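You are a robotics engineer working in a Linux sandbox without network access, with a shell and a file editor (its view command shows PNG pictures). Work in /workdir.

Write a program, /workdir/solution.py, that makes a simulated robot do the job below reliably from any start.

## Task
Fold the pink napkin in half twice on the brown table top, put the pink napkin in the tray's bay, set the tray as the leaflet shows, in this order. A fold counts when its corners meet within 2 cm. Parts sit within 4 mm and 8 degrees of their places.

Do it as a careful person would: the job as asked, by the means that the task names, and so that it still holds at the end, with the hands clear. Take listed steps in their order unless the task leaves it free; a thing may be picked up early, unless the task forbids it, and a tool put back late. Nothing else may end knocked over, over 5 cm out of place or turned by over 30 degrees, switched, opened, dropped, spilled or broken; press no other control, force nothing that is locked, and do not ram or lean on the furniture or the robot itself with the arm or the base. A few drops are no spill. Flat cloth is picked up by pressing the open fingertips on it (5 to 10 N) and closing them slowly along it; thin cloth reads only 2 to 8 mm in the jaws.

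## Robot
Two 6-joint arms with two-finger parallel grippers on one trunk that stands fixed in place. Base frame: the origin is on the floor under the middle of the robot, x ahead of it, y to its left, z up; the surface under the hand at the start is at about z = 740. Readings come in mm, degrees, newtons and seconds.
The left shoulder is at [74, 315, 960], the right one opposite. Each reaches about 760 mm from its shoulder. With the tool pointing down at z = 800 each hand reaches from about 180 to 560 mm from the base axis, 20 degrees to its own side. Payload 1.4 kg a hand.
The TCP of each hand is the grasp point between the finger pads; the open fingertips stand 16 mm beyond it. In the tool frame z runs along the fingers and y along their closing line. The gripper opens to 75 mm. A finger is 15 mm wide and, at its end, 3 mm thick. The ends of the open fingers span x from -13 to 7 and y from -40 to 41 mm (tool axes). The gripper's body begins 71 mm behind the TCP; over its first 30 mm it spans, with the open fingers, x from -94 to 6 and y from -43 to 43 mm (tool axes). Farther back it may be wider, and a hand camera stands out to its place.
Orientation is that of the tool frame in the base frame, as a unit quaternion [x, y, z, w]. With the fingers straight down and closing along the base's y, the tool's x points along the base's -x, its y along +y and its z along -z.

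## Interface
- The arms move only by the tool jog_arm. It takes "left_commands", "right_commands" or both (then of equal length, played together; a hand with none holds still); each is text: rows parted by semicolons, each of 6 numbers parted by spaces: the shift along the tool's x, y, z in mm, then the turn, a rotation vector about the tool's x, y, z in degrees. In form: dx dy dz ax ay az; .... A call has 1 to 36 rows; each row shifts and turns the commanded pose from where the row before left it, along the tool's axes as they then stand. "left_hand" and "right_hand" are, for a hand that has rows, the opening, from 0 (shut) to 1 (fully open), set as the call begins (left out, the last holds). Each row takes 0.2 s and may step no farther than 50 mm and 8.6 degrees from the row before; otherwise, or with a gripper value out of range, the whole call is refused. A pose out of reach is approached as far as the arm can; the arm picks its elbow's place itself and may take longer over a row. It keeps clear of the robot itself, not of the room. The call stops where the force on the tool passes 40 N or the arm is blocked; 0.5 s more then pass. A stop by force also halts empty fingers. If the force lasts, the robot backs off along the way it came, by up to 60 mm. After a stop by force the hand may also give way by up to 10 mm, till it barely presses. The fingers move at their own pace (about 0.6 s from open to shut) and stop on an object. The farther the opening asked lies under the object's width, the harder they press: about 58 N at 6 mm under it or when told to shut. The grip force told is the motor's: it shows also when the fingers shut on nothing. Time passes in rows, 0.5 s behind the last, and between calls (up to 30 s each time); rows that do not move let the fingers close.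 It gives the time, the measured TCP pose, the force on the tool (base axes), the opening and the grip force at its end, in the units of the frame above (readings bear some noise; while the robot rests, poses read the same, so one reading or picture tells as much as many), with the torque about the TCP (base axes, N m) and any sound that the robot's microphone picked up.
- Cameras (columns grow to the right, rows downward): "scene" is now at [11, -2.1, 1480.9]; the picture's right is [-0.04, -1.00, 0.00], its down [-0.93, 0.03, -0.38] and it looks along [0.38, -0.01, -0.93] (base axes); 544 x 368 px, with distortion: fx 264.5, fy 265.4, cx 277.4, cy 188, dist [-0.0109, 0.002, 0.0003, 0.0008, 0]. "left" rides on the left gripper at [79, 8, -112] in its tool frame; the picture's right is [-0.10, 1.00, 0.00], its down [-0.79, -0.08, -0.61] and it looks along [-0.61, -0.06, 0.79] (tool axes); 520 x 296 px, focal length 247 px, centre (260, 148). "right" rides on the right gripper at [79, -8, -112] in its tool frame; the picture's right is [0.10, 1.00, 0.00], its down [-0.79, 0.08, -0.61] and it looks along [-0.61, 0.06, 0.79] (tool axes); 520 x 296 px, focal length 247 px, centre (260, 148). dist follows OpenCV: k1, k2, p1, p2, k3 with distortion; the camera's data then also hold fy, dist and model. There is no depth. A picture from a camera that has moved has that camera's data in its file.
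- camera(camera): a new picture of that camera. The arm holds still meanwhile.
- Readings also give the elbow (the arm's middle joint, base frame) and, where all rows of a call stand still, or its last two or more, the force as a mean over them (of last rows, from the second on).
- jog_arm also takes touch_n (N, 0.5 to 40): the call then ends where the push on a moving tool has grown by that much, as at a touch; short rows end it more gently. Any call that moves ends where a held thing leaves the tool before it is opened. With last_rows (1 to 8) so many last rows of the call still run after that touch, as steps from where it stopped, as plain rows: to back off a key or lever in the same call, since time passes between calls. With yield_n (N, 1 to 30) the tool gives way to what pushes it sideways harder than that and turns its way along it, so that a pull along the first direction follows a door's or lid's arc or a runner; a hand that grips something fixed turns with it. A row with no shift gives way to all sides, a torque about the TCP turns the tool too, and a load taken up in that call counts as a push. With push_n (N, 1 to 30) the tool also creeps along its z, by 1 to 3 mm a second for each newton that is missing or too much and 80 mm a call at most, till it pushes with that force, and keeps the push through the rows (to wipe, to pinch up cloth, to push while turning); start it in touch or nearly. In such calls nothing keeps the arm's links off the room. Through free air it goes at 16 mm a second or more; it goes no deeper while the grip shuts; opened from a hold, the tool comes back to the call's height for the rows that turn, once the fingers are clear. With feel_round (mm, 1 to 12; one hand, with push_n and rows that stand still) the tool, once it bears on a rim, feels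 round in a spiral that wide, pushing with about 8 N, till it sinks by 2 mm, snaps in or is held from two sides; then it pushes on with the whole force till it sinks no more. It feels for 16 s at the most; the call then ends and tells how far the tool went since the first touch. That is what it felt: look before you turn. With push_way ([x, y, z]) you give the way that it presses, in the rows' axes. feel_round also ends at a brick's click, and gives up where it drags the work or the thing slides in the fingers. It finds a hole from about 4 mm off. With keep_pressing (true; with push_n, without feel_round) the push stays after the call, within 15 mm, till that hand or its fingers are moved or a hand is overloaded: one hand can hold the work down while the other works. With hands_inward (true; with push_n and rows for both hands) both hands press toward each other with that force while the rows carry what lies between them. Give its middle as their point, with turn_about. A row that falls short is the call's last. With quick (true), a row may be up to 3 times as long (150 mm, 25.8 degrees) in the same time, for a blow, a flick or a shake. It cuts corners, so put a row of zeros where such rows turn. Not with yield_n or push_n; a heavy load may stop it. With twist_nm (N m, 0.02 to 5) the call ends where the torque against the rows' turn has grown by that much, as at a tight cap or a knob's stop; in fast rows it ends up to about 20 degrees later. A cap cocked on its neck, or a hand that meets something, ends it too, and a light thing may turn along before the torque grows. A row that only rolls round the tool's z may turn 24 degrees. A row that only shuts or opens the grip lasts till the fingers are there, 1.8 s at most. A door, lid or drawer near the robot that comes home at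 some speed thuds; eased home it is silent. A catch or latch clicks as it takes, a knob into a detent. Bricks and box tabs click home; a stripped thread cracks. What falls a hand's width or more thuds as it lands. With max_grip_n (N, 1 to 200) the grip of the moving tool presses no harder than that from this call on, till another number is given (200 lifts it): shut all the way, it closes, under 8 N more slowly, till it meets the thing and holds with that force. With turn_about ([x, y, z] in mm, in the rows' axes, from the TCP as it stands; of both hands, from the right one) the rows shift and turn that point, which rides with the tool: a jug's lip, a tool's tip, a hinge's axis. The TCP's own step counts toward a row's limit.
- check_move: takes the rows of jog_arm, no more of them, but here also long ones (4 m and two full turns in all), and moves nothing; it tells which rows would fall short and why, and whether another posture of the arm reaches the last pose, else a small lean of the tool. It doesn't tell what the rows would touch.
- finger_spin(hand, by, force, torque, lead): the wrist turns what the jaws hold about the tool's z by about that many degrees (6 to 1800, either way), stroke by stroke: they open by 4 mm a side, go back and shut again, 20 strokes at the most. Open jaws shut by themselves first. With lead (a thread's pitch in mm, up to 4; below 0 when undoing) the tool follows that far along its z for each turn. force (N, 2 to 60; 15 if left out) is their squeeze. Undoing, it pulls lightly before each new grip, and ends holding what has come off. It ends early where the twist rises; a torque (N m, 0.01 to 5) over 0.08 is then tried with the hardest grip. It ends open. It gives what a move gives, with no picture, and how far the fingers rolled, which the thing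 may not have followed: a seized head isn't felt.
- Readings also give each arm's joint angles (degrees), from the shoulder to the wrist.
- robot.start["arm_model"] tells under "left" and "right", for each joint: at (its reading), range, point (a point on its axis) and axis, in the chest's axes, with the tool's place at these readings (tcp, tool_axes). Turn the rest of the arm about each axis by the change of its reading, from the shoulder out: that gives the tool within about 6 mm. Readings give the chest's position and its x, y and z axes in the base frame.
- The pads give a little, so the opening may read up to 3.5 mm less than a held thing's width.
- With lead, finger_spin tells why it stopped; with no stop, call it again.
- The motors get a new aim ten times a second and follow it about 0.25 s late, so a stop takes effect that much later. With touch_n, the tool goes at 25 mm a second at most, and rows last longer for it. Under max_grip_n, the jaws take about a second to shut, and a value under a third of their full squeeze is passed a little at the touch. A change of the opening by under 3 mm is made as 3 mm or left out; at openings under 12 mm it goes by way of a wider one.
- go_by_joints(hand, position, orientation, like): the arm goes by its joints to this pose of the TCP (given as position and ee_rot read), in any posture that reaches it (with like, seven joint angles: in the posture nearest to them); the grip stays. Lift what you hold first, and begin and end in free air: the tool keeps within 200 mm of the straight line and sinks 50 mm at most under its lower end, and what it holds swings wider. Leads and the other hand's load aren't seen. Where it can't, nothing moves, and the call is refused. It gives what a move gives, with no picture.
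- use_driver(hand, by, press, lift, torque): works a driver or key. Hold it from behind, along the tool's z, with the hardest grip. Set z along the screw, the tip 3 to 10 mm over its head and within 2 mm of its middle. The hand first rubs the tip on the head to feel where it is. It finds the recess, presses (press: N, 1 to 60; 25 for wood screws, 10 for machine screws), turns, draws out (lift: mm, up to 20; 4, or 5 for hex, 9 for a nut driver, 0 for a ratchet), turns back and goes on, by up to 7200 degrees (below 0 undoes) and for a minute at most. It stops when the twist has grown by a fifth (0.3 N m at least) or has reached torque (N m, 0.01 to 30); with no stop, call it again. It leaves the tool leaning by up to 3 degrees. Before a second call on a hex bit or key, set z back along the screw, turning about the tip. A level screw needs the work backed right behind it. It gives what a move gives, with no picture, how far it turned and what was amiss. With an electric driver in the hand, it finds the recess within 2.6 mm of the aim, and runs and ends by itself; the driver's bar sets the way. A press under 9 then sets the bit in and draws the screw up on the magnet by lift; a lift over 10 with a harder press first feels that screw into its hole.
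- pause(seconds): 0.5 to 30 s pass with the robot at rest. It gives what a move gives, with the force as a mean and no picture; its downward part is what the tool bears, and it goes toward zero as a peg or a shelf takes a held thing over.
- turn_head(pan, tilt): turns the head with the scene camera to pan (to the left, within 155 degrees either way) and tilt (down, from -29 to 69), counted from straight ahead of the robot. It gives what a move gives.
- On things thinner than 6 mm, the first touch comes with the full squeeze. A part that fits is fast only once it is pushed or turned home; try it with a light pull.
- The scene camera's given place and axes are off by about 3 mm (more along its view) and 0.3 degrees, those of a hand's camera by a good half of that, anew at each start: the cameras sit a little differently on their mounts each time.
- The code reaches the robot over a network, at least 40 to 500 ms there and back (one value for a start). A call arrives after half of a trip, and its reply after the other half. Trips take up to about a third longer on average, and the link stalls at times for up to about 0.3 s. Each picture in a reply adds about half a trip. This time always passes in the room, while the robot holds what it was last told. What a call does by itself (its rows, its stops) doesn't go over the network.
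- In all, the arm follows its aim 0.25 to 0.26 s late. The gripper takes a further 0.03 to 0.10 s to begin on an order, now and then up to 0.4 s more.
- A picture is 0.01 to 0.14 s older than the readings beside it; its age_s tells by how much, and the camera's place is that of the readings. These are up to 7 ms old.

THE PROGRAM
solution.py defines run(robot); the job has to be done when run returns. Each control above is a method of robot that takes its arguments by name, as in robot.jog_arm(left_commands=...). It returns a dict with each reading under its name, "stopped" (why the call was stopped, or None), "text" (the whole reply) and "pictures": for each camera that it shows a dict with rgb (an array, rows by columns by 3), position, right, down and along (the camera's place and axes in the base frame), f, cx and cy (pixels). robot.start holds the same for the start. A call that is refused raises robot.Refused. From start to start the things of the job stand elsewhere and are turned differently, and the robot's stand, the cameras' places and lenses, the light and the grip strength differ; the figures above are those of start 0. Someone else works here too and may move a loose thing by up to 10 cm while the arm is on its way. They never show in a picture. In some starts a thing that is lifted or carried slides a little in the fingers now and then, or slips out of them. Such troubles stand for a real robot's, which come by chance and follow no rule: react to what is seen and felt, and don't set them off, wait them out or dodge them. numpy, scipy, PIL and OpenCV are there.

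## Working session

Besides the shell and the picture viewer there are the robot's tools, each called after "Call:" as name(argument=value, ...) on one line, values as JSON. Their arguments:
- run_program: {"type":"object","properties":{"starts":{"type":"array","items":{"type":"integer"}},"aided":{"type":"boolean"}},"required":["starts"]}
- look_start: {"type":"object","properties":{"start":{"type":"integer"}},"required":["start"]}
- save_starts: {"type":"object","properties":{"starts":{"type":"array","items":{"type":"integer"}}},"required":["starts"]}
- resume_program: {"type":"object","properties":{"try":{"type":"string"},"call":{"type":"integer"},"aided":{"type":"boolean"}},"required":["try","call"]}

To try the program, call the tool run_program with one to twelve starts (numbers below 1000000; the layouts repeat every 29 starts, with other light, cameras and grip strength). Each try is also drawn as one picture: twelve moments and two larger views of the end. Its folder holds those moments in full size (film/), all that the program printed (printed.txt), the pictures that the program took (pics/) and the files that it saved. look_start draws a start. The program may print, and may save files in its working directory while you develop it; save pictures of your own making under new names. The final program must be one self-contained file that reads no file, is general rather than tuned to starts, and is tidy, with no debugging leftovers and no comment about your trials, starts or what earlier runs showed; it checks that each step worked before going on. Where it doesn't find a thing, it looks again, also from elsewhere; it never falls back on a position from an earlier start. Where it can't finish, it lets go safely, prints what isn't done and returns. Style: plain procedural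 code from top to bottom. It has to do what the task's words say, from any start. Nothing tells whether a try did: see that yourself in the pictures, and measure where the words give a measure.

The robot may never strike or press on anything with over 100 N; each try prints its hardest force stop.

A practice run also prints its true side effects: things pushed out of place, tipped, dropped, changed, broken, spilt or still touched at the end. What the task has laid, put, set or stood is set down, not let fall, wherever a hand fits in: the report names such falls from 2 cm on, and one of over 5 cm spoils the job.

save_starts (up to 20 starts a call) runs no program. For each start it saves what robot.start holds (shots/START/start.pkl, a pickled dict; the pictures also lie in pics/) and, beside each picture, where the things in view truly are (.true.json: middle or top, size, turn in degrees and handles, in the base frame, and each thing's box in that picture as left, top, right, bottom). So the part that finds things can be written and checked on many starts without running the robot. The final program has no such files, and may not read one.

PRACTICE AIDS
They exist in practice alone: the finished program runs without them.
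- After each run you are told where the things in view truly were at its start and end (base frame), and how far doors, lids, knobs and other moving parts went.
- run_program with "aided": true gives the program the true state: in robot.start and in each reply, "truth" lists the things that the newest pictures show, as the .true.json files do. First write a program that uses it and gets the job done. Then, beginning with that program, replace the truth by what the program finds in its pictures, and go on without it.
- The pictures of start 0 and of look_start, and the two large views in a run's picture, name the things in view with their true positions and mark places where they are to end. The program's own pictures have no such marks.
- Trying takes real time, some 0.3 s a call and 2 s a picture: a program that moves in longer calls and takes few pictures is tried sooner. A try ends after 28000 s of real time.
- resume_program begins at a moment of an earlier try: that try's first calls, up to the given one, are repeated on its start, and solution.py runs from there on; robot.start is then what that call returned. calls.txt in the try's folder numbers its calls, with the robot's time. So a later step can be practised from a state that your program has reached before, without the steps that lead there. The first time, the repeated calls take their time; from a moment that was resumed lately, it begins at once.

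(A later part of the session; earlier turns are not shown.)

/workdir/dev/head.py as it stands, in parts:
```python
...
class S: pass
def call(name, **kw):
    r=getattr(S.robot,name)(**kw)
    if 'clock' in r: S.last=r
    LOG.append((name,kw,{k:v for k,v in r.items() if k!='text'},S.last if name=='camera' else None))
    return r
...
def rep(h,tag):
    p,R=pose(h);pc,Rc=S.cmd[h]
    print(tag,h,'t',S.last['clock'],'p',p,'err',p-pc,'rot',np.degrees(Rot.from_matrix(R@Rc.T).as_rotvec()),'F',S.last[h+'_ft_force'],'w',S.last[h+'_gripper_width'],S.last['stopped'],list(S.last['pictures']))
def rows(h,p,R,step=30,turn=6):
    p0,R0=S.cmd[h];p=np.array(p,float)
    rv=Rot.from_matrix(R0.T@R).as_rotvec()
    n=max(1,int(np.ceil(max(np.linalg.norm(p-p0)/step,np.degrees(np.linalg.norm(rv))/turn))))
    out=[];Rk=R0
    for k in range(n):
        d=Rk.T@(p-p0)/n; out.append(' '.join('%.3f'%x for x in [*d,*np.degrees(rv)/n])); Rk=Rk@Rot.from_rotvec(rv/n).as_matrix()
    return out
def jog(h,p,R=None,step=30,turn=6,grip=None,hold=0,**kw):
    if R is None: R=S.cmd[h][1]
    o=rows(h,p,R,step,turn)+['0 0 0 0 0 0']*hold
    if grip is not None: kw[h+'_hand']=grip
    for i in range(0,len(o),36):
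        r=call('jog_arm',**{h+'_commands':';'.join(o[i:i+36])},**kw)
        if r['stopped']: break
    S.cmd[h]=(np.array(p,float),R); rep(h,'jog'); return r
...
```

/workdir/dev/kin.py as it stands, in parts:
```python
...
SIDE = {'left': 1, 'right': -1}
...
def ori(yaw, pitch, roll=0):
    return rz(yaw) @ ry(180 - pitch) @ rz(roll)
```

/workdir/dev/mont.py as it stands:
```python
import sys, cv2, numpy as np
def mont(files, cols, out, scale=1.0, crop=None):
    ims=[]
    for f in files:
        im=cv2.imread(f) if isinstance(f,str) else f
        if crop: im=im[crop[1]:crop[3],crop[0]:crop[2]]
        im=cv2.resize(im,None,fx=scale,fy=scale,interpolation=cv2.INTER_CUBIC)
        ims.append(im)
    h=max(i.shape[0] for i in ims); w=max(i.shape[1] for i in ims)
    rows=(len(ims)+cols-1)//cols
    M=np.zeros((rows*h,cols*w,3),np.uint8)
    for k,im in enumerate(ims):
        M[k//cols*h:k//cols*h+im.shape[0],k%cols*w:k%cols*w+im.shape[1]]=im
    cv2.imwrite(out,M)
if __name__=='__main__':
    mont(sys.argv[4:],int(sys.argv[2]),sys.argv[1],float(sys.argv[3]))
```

```bash
cd /workdir; head -28 runs/004_start0/printed.txt; ls runs/004_start0 runs/004_start0/pics | tr '\n' ' '; python3 dev/mont.py dev/m.png 3 1 runs/004_start0/pics/0[0-9][1-9]_right.png runs/004_start0/pics/0[1-9]0_right.png $(ls runs/004_start0/pics/*_left.png | tail -n +2)
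```

```text
goj right t 1.8 p [ 249.3 -420.5 1000. ] err [-0.7 -0.5  0. ] rot [ 0.2  0.7 -0.2] F [0.8, 0.3, 0.6] w 74.9 None []
goj left t 2.9 p [ 199.1  521.6 1001.1] err [-0.9  1.6  1.1] rot [ 0.1  0.8 -0. ] F [-0.2, -0.9, 0.2] w 74.9 None []
goj right t 11.8 p [ 399.9 -223.5  900.9] err [-0.1  1.5  0.9] rot [ 0.7 -0.8  0.3] F [-1.5, -0.8, -0.1] w 74.9 None []
jog right t 13.0 p [ 399.7 -223.1  901. ] err [-0.3  1.9  1. ] rot [ 0.8 -0.8  0.5] F [-1.4, -1.0, 0.4] w 74.9 None []
jog right t 13.9 p [ 399.8 -223.1  901. ] err [-0.2  1.9  1. ] rot [ 0.8 -0.8  0.5] F [-1.6, -0.2, -0.1] w 74.9 None []
jog right t 14.9 p [ 399.9 -223.6  901. ] err [-0.1  3.4  1. ] rot [ 0.8 -0.8  0.5] F [-2.0, -1.0, -0.2] w 74.9 None []
jog right t 15.8 p [ 400.4 -224.9  900.9] err [0.4 4.1 0.9] rot [ 0.8 -0.8  0.2] F [-0.6, -0.7, -0.1] w 74.9 None []
jog right t 16.7 p [ 400.5 -226.2  900.9] err [0.5 4.8 0.9] rot [ 0.7 -0.8  0.1] F [-1.4, 0.3, -0.8] w 74.9 None []
jog right t 17.6 p [ 401.4 -228.4  901.2] err [1.4 4.6 1.2] rot [ 0.8 -0.9 -0.1] F [0.0, -0.4, -0.7] w 74.9 None []
jog right t 18.6 p [ 400.4 -228.9  901.1] err [ 0.4  4.1 -0.9] rot [ 0.7 -0.6 -0.1] F [-1.2, -0.1, -1.0] w 74.9 None []
jog right t 19.6 p [ 398.8 -229.2  901.9] err [-1.2  3.8 -2.1] rot [ 0.6 -0.3 -0.2] F [-1.6, 0.1, 0.9] w 74.9 None []
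jog right t 20.5 p [ 399.3 -228.5  904.6] err [-0.7  4.5 -1.4] rot [ 0.6 -0.3 -0.1] F [1.3, 0.7, 0.0] w 74.9 None []
jog right t 21.4 p [ 398.4 -229.4  905.4] err [-1.6  3.6 -2.6] rot [ 0.6  0.  -0.2] F [-0.9, -0.2, -0.9] w 74.9 None []
jog right t 22.3 p [ 398.8 -229.5  905.2] err [-1.2  3.5 -0.8] rot [ 0.6 -0.1 -0.2] F [-0.4, 0.1, -0.5] w 74.9 None []
jog right t 23.2 p [ 399.2 -229.9  905.2] err [-0.8  3.1  1.2] rot [ 0.6 -0.2 -0.2] F [-0.4, 0.5, -0.3] w 74.9 None []
jog right t 24.2 p [ 399.2 -229.8  905. ] err [-0.8  3.2  3. ] rot [ 0.6 -0.2 -0.2] F [-0.2, -0.4, 0.0] w 74.9 None []
jog right t 25.1 p [ 398.6 -229.8  903.6] err [-1.4  3.2  3.6] rot [ 0.6 -0.1 -0.2] F [-0.2, 0.5, 0.2] w 74.9 None []
jog right t 26.2 p [ 437.5 -222.7  883.5] err [-2.5  2.3  3.5] rot [ 0.7 -0.9 -0.1] F [-3.0, 0.3, -0.9] w 74.9 None []
jog right t 27.9 p [ 474.5 -221.6  834.6] err [-5.5  3.4  4.6] rot [ 0.6  0.  -0.1] F [-3.6, -1.2, -0.9] w 74.9 None []
jog right t 31.3 p [ 477.3 -221.7  824.1] err [-2.7  3.3 -5.9] rot [0.  1.2 0.7] F [3.5, 0.1, -0.5] w 74.9 None []
jog right t 36.3 p [ 476.8 -226.9  822.8] err [-3.2 -1.9 -7.2] rot [-0.2  1.3 -0.7] F [2.0, -0.2, 0.1] w 74.9 None []
jog right t 39.6 p [ 476.6 -222.4  823.1] err [-3.4  2.6 -6.9] rot [0.1 1.6 0.7] F [-0.4, 0.2, 0.1] w 74.9 None []
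jog right t 41.5 p [ 448.1 -225.2  824.3] err [-1.9 -0.2 -5.7] rot [0.1 1.  0.3] F [1.3, -0.8, -0.6] w 74.9 None []
jog right t 43.1 p [ 399.  -225.6  806.6] err [-1.  -0.6 -3.4] rot [-0.1  1.2  0.3] F [2.2, -0.3, -1.7] w 74.9 None []
jog right t 46.4 p [ 379.5 -224.1  900.8] err [-0.5  0.9  0.8] rot [-0.1 -1.  -0.2] F [-3.6, -1.4, -0.5] w 74.9 None []
jog right t 48.5 p [ 249.2 -226.1  880. ] err [-0.8 -1.1  0. ] rot [0.2 1.  0.1] F [0.7, 0.2, 1.1] w 74.9 None []
jog right t 51.1 p [ 451.7 -152.5  862.7] err [ 1.7 -2.5  2.7] rot [ 0.1 -0.9 -0.9] F [0.1, -0.9, 0.8] w 74.9 None []
jog right t 53.4 p [ 447.9 -326.7  855.7] err [-2.1  3.3 -4.3] rot [0.4 1.  0.7] F [0.8, 0.4, -0.5] w 74.9 None []
runs/004_start0: calls.txt film film.png log.pkl pics printed.txt solution.py  runs/004_start0/pics: 000_left.json 000_left.png 000_right.json 000_right.png 000_scene.json 000_scene.png 004_scene.json 004_scene.png 006_scene.json 006_scene.png 008_scene.json 008_scene.png 011_right.json 011_right.png 030_right.json 030_right.png 032_right.json 032_right.png 035_right.json 035_right.png 038_right.json 038_right.png 040_right.json 040_right.png 043_right.json 043_right.png 045_right.json 045_right.png 047_right.json 047_right.png 050_right.json 050_right.png 052_right.json 052_right.png 055_right.json 055_right.png 061_left.json 061_left.png 066_left.json 066_left.png 070_left.json 070_left.png 075_left.json 075_left.png 080_left.json 080_left.png 085_left.json 085_left.png 089_left.json 089_left.png 
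```

View /workdir/dev/m.png

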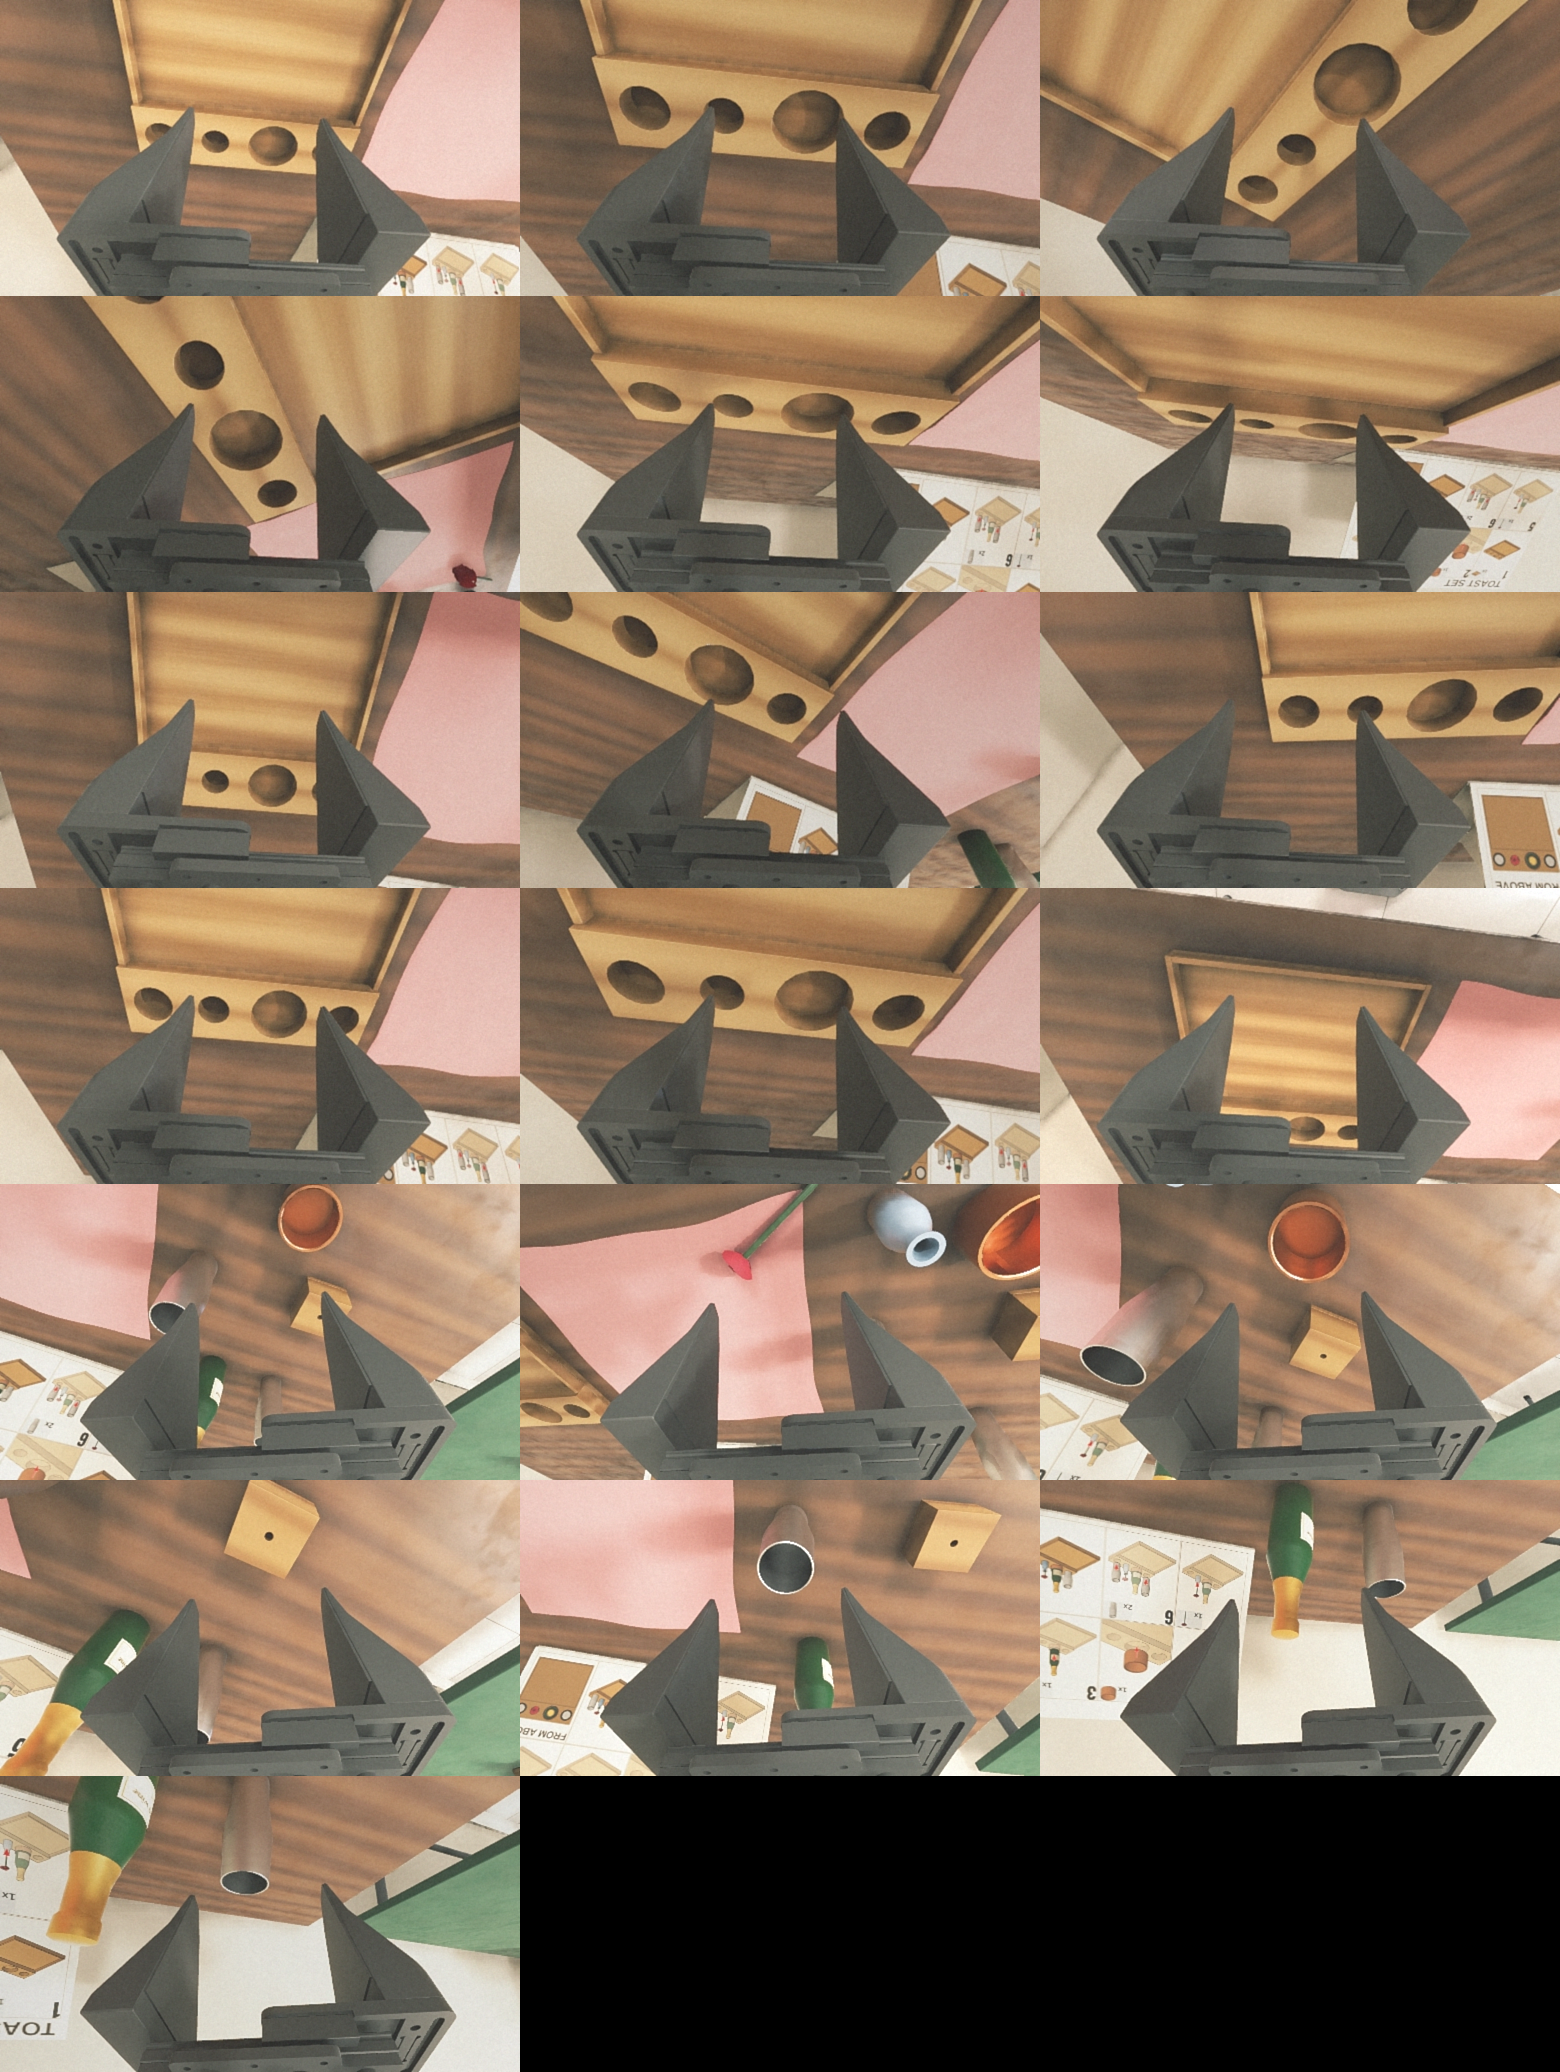

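```bash
cd /workdir; cat > dev/lg.py <<'E'
import sys; sys.path.insert(0,'/workdir/dev')
import pickle, numpy as np, cv2
from kin import *
from mont import mont
np.set_printoptions(precision=2,suppress=True,linewidth=170)
def views(run):
    L=pickle.load(open(f'/workdir/runs/{run}/log.pkl','rb'));o=[]
    for name,kw,r,last in L:
        if name=='camera': o.append((kw['camera'],r['pictures'][kw['camera']],last,r.get('truth')))
    return o
def axes(c): return np.array([c['right'],c['down'],c['along']]).T
def proj(c,P):
    p=(np.asarray(P,float)-c['position'])@axes(c);x=p[...,0]/p[...,2];y=p[...,1]/p[...,2]
    if 'dist' in c:
        k1,k2,p1,p2,k3=c['dist'];r=x*x+y*y;g=1+k1*r+k2*r*r+k3*r**3
        x,y=x*g+2*p1*x*y+p2*(r+2*x*x),y*g+p1*(r+2*y*y)+2*p2*x*y
    return np.stack([x*c['f']+c['cx'],y*c.get('fy',c['f'])+c['cy']],-1)
def ortho(c,x0,x1,y0,y1,z,s=1):
    X,Y=np.meshgrid(np.arange(x1,x0,-s),np.arange(y1,y0,-s),indexing='ij')
    uv=proj(c,np.stack([X,Y,X*0+z],-1)).astype(np.float32)
    return cv2.remap(np.ascontiguousarray(c['rgb'][...,::-1]),uv[...,0],uv[...,1],cv2.INTER_CUBIC)
E
cat > dev/t.py <<'E'
from lg import *
V=views('004_start0');ims=[]
for h,c,last,tr in V:
    if h=='left':continue
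    im=ortho(c,440,570,-385,-65,768,0.6)
    cv2.rectangle(im,(int(28/.6),int(30/.6)),(int(292/.6),int(100/.6)),(0,255,0),1)
    ims.append(im)
mont(ims,3,'m.png')
E
cd dev; python3 t.py
```

```text
(no output)
```

View /workdir/dev/m.png

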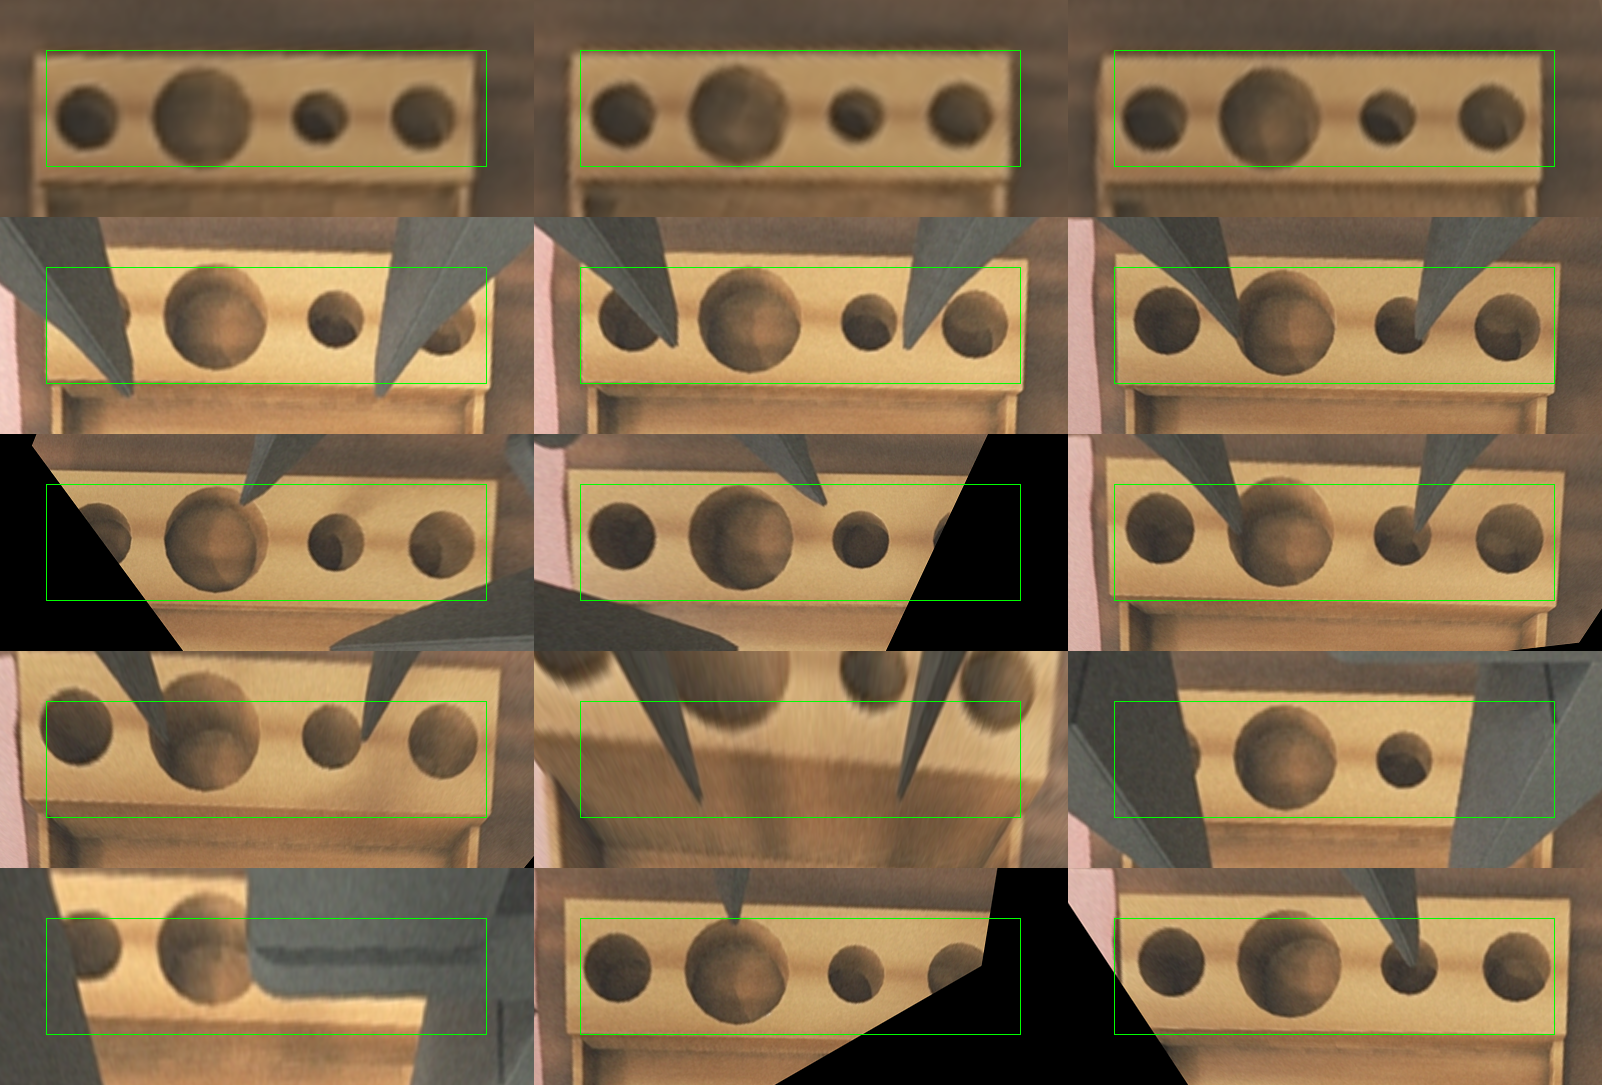

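```bash
cd /workdir/dev; cat > t.py <<'E'
from lg import *
import json
# gripper silhouettes: median over starts
for h in ('left','right'):
    ims=[]
    for s in range(40):
        im=cv2.imread(f'../shots/{s}/pics/000_{h}.png').astype(np.float32)
        ims.append(im/np.median(im[240:290,200:320].reshape(-1,3),0))
    A=np.array(ims);med=np.median(A,0)
    out=np.clip(med*70,0,255).astype(np.uint8)
    out=cv2.resize(out,None,fx=3,fy=3,interpolation=cv2.INTER_CUBIC)[270:]
    for u in range(0,520,20):
        cv2.line(out,(u*3+1,0),(u*3+1,8),(0,0,255),1); cv2.putText(out,str(u),(u*3-10,20),0,0.35,(0,0,255))
    for v in range(100,296,20):
        cv2.line(out,(0,v*3+1-270),(1560,v*3+1-270),(0,0,255),1) if 0 else None
        cv2.putText(out,'-'+str(v),(0,v*3+5-270),0,0.4,(0,0,255))
    cv2.imwrite(f'g_{h}.png',out)
mont(['g_left.png','g_right.png'],1,'m.png')
E
python3 t.py
```

```text
(no output)
```

View /workdir/dev/m.png

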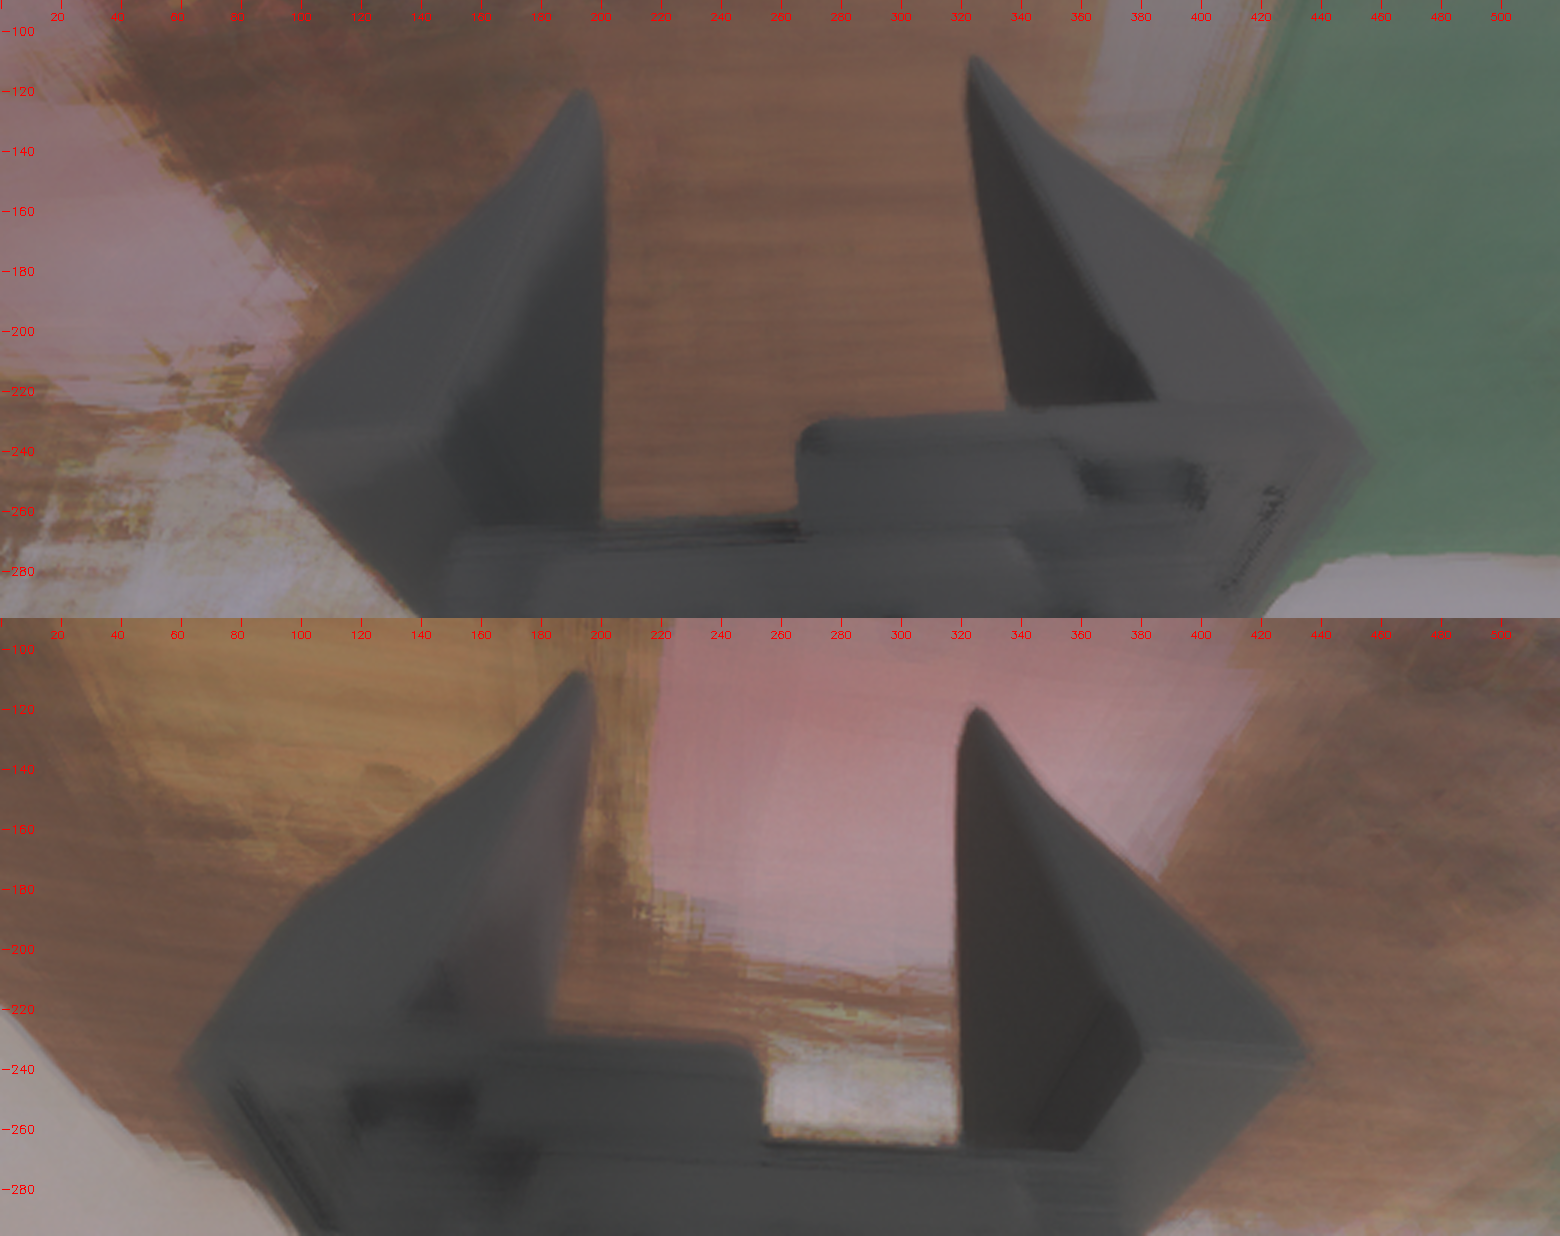

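```bash
cd /workdir/dev; cat > ef.py <<'E'
from lg import *
from scipy.optimize import least_squares
from scipy.ndimage import map_coordinates
def gmask(h,grow=7):
    m=np.zeros((296,520),np.uint8)
    for P in ([(193,119),(201,130),(201,296),(140,296),(86,238),(105,207),(170,150)],[(323,108),(350,138),(412,180),(458,242),(420,296),(337,296),(337,222)],[(264,229),(440,222),(430,296),(140,296),(150,264),(264,260)]):
        cv2.fillPoly(m,[np.array(P)],1)
    if h=='right': m=m[:,::-1]
    return cv2.dilate(np.ascontiguousarray(m),np.ones((2*grow+1,)*2,np.uint8))>0
def moved(c,x,about=None):
    R=Rot.from_rotvec(np.radians(x[3:6])).as_matrix();d=dict(c)
    a=c['position'] if about is None else about
    d['position']=a+R@(c['position']-a)+x[:3]
    for k in('right','down','along'): d[k]=R@c[k]
    return d
def tray_model(g):
    x0,x1,hx,y1,y2,y3,y4,r1,r2,r3,w=g[:11]
    P=[];N=[]
    for y,r in((y1,r1),(y2,r2),(y3,r3),(y4,r1)):
        a=np.linspace(0,2*np.pi,48,endpoint=False);n=np.c_[np.cos(a),np.sin(a),0*a]
        P.append([hx,y,28]+r*n);N.append(n)
    t=np.linspace(-125,125,50);P.append(np.c_[t*0+x1,t,t*0+28]);N.append(np.tile([-1,0,0],(50,1)))
    P.append(np.c_[t*0+x0,t,t*0+28]);N.append(np.tile([1,0,0],(50,1)))
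    t=np.linspace(70,135,16)
    for s in(1,-1):P.append(np.c_[t,t*0+s*w,t*0+28]);N.append(np.tile([0,-s,0],(16,1)))
    return np.vstack(P),np.vstack(N)
def search(img,c,P,N,k,mask):
    uv=proj(c,P);T=np.cross(N,[0,0,1.]);t=proj(c,P+T*.5)-uv;n=np.c_[-t[:,1],t[:,0]];n/=np.linalg.norm(n,axis=1)[:,None]
    n*=np.sign((n*(proj(c,P+N*.5)-uv)).sum(1))[:,None]
    s=np.arange(-k,k+.01,.25);Q=uv[:,None]+s[None,:,None]*n[:,None]
    I=map_coordinates(img,[Q[...,1],Q[...,0]],order=3,mode='nearest');G=np.gradient(I,axis=1)*4
    bad=map_coordinates(mask.astype(np.uint8),[Q[...,1],Q[...,0]],order=0,cval=1).any(1)
    j=G.argmax(1);g=G.max(1)
    ok=~bad&(j>0)&(j<len(s)-1)&(g>3)
    return uv+s[j][:,None]*n,n,ok
if __name__=='__main__':
    V=[v for v in views('004_start0') if v[0]=='right'];V=[V[i] for i in (0,1,2,3,4,5,6,8,10,11)]
    O=np.array([400,-225,740.]);g=np.array([63,140,101.5,101,32,-39,-101,19.5,31,16.5,132.])
    X=np.zeros((len(V),6));m=gmask('right')
    imgs=[cv2.GaussianBlur(v[1]['rgb'][...,:2].mean(2),(0,0),.7) for v in V]
    tcp=[np.array(v[2]['right_position']) for v in V]
    for it,k in enumerate((14,10,6,4,3,2,2)):
        P,N=tray_model(g);obs=[search(imgs[i],moved(V[i][1],X[i],tcp[i]),P+O,N,k,m) for i in range(len(V))]
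        def res(z):
            gg=z[:11].copy();gg[1]=140;gg[10]=132
            if it<3: gg=g
            P,N=tray_model(gg);o=[]
            for i,(q,n,ok) in enumerate(obs):
                x=z[11+6*i:17+6*i];o+=[((proj(moved(V[i][1],x,tcp[i]),P+O)-q)*n).sum(1)[ok],x*.01]
            return np.concatenate(o+[(z[:11]-g)*.01])
        r=least_squares(res,np.r_[g,X.ravel()],loss='cauchy',f_scale=k/5);X=r.x[11:].reshape(-1,6)
        if it>=3:g=r.x[:11]
        print(k,np.median(abs(r.fun)),g)
    for v,x,o in zip(V,X,obs):
        R=Rot.from_quat(v[2]['right_ee_rot']).as_matrix()
        print(np.delete(v[2]['right_joint angles'],2),x,'tool',R.T@x[:3],R.T@x[3:],o[2].sum())
E
python3 ef.py
```

```text
14 0.3246150855171286 [  63.   140.   101.5  101.    32.   -39.  -101.    19.5   31.    16.5  132. ]
10 0.21219017004408758 [  63.   140.   101.5  101.    32.   -39.  -101.    19.5   31.    16.5  132. ]
6 0.24102537926731787 [  63.   140.   101.5  101.    32.   -39.  -101.    19.5   31.    16.5  132. ]
4 0.10525838737506779 [  63.65  140.    101.88  102.01   31.99  -39.08 -101.95   19.69   30.68   16.73  132.  ]
3 0.028989999346739594 [  63.66  140.    101.86  102.     31.98  -39.1  -101.96   19.71   30.67   16.73  132.  ]
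2 0.021417821217645 [  63.68  140.    101.87  102.     32.    -39.08 -101.94   19.7    30.66   16.73  132.  ]
2 0.017614535269690434 [  63.67  140.    101.86  102.01   31.98  -39.08 -101.95   19.7    30.67   16.73  132.  ]
[11.  27.3 88.6 63.2 89.5 10.7] [-0.47 -0.06  0.28 -0.14  2.05  1.13] tool [ 0.46 -0.05 -0.29] [ 0.12  2.06 -1.11] 187
[10.2 36.3 78.4 64.2 89.4 10.3] [-0.58  0.67  0.25 -0.16  2.    1.06] tool [ 0.58  0.67 -0.25] [ 0.15  2.01 -1.04] 239
[ 9.5 49.1 68.  62.8 89.4  9.6] [-1.21  1.11  0.88 -0.16  2.3   1.06] tool [ 1.21  1.11 -0.87] [ 0.16  2.31 -1.03] 254
[ 5.2 45.3 77.4 58.4 89.9 64.5] [-1.04  0.49 -1.1  -0.09  2.33  1.28] tool [ 0.93 -0.62  1.12] [ 2.06  1.09 -1.28] 240
[ 14.1  48.3  72.3  60.7  89.9 -45.2] [-2.15 -3.06 -0.2  -0.33  2.77  0.74] tool [3.72 0.29 0.26] [-2.21  1.71 -0.74] 225
[10.4 37.4 90.4 38.9 92.1  9.4] [-2.47  0.3  -2.76 -0.41  2.59  1.24] tool [3.04 0.33 2.11] [ 0.08  2.6  -1.29] 284
[ 12.2  21.3 118.8  11.5  95.7  10.5] [-1.89 -2.54 -5.6  -0.72  2.74  0.99] tool [ 4.37 -2.54  3.97] [ 0.14  2.74 -1.21] 280
[10.7 37.2 77.4 79.3 87.6 10.6] [ 1.81  0.9   3.42 -0.27  2.03  0.93] tool [-0.92  0.9  -3.75] [ 0.5   2.03 -0.84] 152
[20.8 35.5 83.8 49.8 89.7 -3.2] [-1.11 -5.18 -1.05 -1.15  2.38  0.67] tool [ 3.27 -4.27  0.47] [-0.05  2.64 -0.69] 251
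[-4.3 31.4 92.1 47.5 90.5  4.9] [-1.77  4.69 -2.04  0.51  2.39  1.18] tool [2.8  4.34 1.65] [-0.29  2.44 -1.13] 288
```

```bash
cd /workdir; cat >> dev/head.py <<'E'
def nap(tag=''):
    t=[t for t in S.last['truth'] if 'napkin' in t['name']][0]
    print(tag,'NAP',t['own_corners'],t['centre'],t['top_z'],t['lies_open']); return np.array(t['own_corners'])
def thing(n):
    return [t for t in S.last['truth'] if n in t['name']]
def path2(P, **kw):
    o={h:[] for h in P}
    for k in range(len(next(iter(P.values())))):
        for h in P:
            p,R=P[h][k]; r=rows(h,p,R,1e9,1e9); o[h]+=r; S.cmd[h]=(np.array(p,float),R)
    n=len(o[h])
    for i in range(0,n,36):
        r=call('jog_arm',**{h+'_commands':';'.join(o[h][i:i+36]) for h in P},**kw)
    for h in P: rep(h,'path')
def still(h,n,grip=None,**kw):
    if grip is not None: kw[h+'_hand']=grip
    r=call('jog_arm',**{h+'_commands':';'.join(['0 0 0 0 0 0']*n)},**kw); rep(h,'still'); print('   ',[l for l in r['text'].split('\n') if not l.startswith(('left_','right_','chest','head','clock'))], r[h+'_grasp_force']); return r
E
cat > dev/e2.py <<'E'
def body(robot):
    call('turn_head',pan=0,tilt=60)
    C=nap(); near=C[np.argsort(C[:,0])[:2]]; near=near[np.argsort(-near[:,1])]
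    G={'left':near[0]+[20,-30,0],'right':near[1]+[20,30,0]}
    for h in G:
        jog(h,[*G[h][:2],950],ori(0,10),grip=35/75)
        jog(h,[*G[h][:2],770],ori(0,10)); call('camera',camera=h)
        still(h,10,push_n=7); call('camera',camera=h)
        still(h,10,grip=0,push_n=7); call('camera',camera=h); nap()
        jog(h,S.cmd[h][0]+[0,0,30],step=10); call('camera',camera=h); nap()
    call('camera',camera='scene')
    L=324-40;P={h:[] for h in G}
    for a in np.linspace(10,175,24):
        for h in G: P[h].append((G[h]+[L/2*(1-np.cos(np.radians(a))),0,25+0.8*L/2*np.sin(np.radians(a))],ori(0,10+25*a/175)))
    path2({h:P[h][:12] for h in P}); call('camera',camera='scene'); nap()
    path2({h:P[h][12:] for h in P}); call('camera',camera='scene'); nap()
    for h in G: call('camera',camera=h)
    for h in G: still(h,4,grip=0.4)
    for h in G: jog(h,S.cmd[h][0]+[-30,0,100],step=15)
    for h in G: jog(h,[250,SIDE[h]*400,1000],ori(0,20))
    call('camera',camera='scene'); nap()
E
cat dev/kin.py dev/head.py dev/e2.py > solution.py
```

```text
(no output)
```

Call:
run_program(starts=[2], aided=true)

```text
start 2: the program ran to its end; ended at 49 s after 33 calls; force stops 0; side effects: none; picture: runs/005_start2/film.png
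truly, at the start (base frame, mm): pink napkin middle [458.0, -47.0, 740.0], its own corners [[290.0, 119.0, 741.0], [295.0, -205.0, 741.0], [618.0, -205.0, 742.0], [613.0, 117.0, 741.0]], 100% lying open; brown table top top [640.0, -50.0, 740.0], turned -90.0 degrees; tray's bay top [415.0, -375.0, 748.0], turned -90.0 degrees; toasting flute middle [422.0, 195.0, 799.0], turned 22.0 degrees; copper bottle sleeve middle [312.0, 185.0, 762.0], turned -170.0 degrees; slim vase middle [331.0, 293.0, 782.0], turned 145.0 degrees; toasting flute middle [482.0, 460.0, 799.0], turned -135.0 degrees; small sparkling wine bottle middle [583.0, 229.0, 832.0], turned 134.0 degrees; silk rose middle [473.0, 407.0, 749.0], turned -99.0 degrees; rose block middle [460.0, 335.0, 761.0], turned -90.0 degrees; oak toast tray middle [450.0, -375.0, 754.0], turned -90.0 degrees
truly, at the end (base frame, mm): pink napkin middle [520.0, -25.0, 743.0], its own corners [[587.0, 112.0, 745.0], [376.0, -52.0, 741.0], [598.0, -199.0, 742.0], [616.0, 123.0, 741.0]], 57% lying open; brown table top top [640.0, -50.0, 740.0], turned -90.0 degrees; tray's bay top [415.0, -375.0, 748.0], turned -90.0 degrees; toasting flute middle [422.0, 195.0, 799.0], turned 22.0 degrees; copper bottle sleeve middle [312.0, 185.0, 762.0], turned -170.0 degrees; slim vase middle [331.0, 293.0, 782.0], turned 145.0 degrees; toasting flute middle [482.0, 460.0, 799.0], turned -135.0 degrees; small sparkling wine bottle middle [583.0, 229.0, 832.0], turned 134.0 degrees; silk rose middle [473.0, 407.0, 749.0], turned -99.0 degrees; rose block middle [460.0, 335.0, 761.0], turned -90.0 degrees; oak toast tray middle [450.0, -375.0, 754.0], turned -90.0 degrees
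319.7 -172.1  759. ] err [  4.7   2.9 -11. ] rot [ 0.8 -0.1 -0. ] F [-1.9, -0.2, 6.1] w 35.0 None []
    ["right joints allow a turn about the tool's z of: [90.0, -150.0]"] 0.1
still right t 26.4 p [ 323.2 -170.3  758.6] err [  8.2   4.7 -11.4] rot [ 1.3 -0.8 -0.1] F [-1.4, 0.7, 8.6] w 0.0 None []
    ["right joints allow a turn about the tool's z of: [90.0, -150.0]"] 46.0
 NAP [[294.0, 106.0, 765.0], [283.0, -191.0, 741.0], [605.0, -199.0, 742.0], [600.0, 124.0, 741.0]] [448.0, -40.0, 741.0] 767.0 1.0
jog right t 27.6 p [ 314.2 -175.1  772.6] err [ -0.8  -0.1 -27.4] rot [ 0.1  0.9 -0.2] F [0.8, 1.2, -0.4] w 0.0 None []
 NAP [[294.0, 106.0, 765.0], [280.0, -190.0, 741.0], [603.0, -201.0, 742.0], [600.0, 122.0, 741.0]] [447.0, -40.0, 741.0] 767.0 1.0
path left t 30.8 p [450.3  86.7 857.5] err [  1.   -2.3 -22.1] rot [-0.8 -0.1 -0.3] F [-2.0, 1.1, 0.2] w 1.8 None []
path right t 30.8 p [ 458.3 -172.6  859.9] err [  4.    2.4 -19.7] rot [ 0.8 -0.1 -0.3] F [-2.0, -0.5, -0.1] w 0.0 None []
 NAP [[430.0, 90.0, 845.0], [310.0, -108.0, 741.0], [601.0, -202.0, 742.0], [601.0, 122.0, 741.0]] [476.0, -33.0, 752.0] 852.0 0.73
path left t 33.9 p [597.1  82.6 764. ] err [  3.6  -6.4 -11.9] rot [-1.  -0.3 -0.6] F [0.6, -0.4, -0.3] w 1.8 None []
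path right t 33.9 p [ 607.5 -170.   766.4] err [ 9.   5.  -9.5] rot [ 0.8 -0.7  0. ] F [-0.3, -0.4, -0.2] w 0.0 None []
 NAP [[582.0, 93.0, 752.0], [374.0, -54.0, 741.0], [598.0, -199.0, 742.0], [618.0, 121.0, 741.0]] [521.0, -26.0, 743.0] 765.0 0.57
still left t 35.8 p [597.   83.5 761.5] err [  3.5  -5.5 -14.4] rot [-0.8 -0.6 -0.4] F [0.3, 0.1, 0.9] w 29.8 None []
    ["left joints allow a turn about the tool's z of: [140.0, -100.0]"] 0.0
still right t 37.4 p [ 607.1 -176.4  766.6] err [ 8.6 -1.4 -9.3] rot [-0.4 -0.5 -0.5] F [-2.2, -1.5, 5.4] w 29.9 None []
    ["right joints allow a turn about the tool's z of: [100.0, -130.0]"] 0.1
jog left t 39.4 p [569.   90.4 844.9] err [  5.5   1.4 -31. ] rot [-0.1  0.1 -0.3] F [1.9, -0.7, -0.5] w 29.8 None []
jog right t 41.4 p [ 575.9 -178.1  847.7] err [  7.4  -3.1 -28.2] rot [-0.7  0.4 -0.1] F [0.7, -0.3, -0.5] w 30.0 None []
jog left t 45.1 p [252.3 401.8 970.6] err [  2.3   1.8 -29.4] rot [0.1 0.9 0.5] F [0.7, 1.0, -0.9] w 29.8 None []
jog right t 48.5 p [ 256.3 -400.2  976.5] err [  6.3  -0.2 -23.5] rot [-0.1  0.5 -0. ] F [1.4, -1.1, 0.2] w 30.0 None []
 NAP [[587.0, 112.0, 745.0], [376.0, -52.0, 741.0], [598.0, -199.0, 742.0], [616.0, 123.0, 741.0]] [520.0, -25.0, 743.0] 764.0 0.57
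```

```bash
cd /workdir; head -16 runs/005_start2/printed.txt;  python3 dev/mont.py dev/m.png 3 1 $(ls runs/005_start2/pics/*.png | tail -n +4)
```

```text
 NAP [[290.0, 119.0, 741.0], [295.0, -205.0, 741.0], [618.0, -205.0, 742.0], [613.0, 117.0, 741.0]] [458.0, -47.0, 740.0] 742.0 1.0
jog left t 4.3 p [307.5  89.8 950.3] err [-2.5  0.8  0.3] rot [-0.2  0.5  0.1] F [-0.8, 1.4, -1.1] w 35.0 None []
jog left t 6.1 p [309.9  86.4 774.3] err [-0.1 -2.6  4.3] rot [-0.8 -0.2  0.2] F [0.2, 0.1, 1.1] w 35.0 None []
still left t 8.8 p [311.7  86.3 757.5] err [  1.7  -2.7 -12.5] rot [-0.7  0.   0.2] F [-2.7, -0.3, 7.2] w 35.0 None []
    ["left joints allow a turn about the tool's z of: [160.0, -80.0]"] 0.0
still left t 16.2 p [313.5  86.3 757.5] err [  3.5  -2.7 -12.5] rot [-0.8 -0.3 -0.3] F [-1.4, 0.2, 9.0] w 2.0 None []
    ["left joints allow a turn about the tool's z of: [160.0, -80.0]"] 8.8
 NAP [[299.0, 100.0, 751.0], [279.0, -181.0, 741.0], [601.0, -198.0, 742.0], [600.0, 125.0, 741.0]] [448.0, -36.0, 741.0] 755.0 0.98
jog left t 17.5 p [307.7  90.7 770.9] err [ -2.3   1.7 -29.1] rot [ 0.   0.7 -0.2] F [-0.3, 0.4, -0.5] w 1.9 None []
 NAP [[291.0, 104.0, 764.0], [279.0, -181.0, 741.0], [601.0, -198.0, 742.0], [601.0, 125.0, 741.0]] [447.0, -35.0, 741.0] 767.0 0.99
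jog right t 18.8 p [ 315.1 -172.4  950.8] err [0.1 2.6 0.8] rot [ 0.4  0.7 -0.1] F [0.8, 0.0, 0.9] w 35.0 None []
jog right t 20.6 p [ 319.5 -171.5  775.5] err [4.5 3.5 5.5] rot [ 0.9 -0.6 -0.3] F [-0.1, -0.2, 0.3] w 35.0 None []
still right t 23.3 p [ 319.7 -172.1  759. ] err [  4.7   2.9 -11. ] rot [ 0.8 -0.1 -0. ] F [-1.9, -0.2, 6.1] w 35.0 None []
    ["right joints allow a turn about the tool's z of: [90.0, -150.0]"] 0.1
still right t 26.4 p [ 323.2 -170.3  758.6] err [  8.2   4.7 -11.4] rot [ 1.3 -0.8 -0.1] F [-1.4, 0.7, 8.6] w 0.0 None []
    ["right joints allow a turn about the tool's z of: [90.0, -150.0]"] 46.0
```

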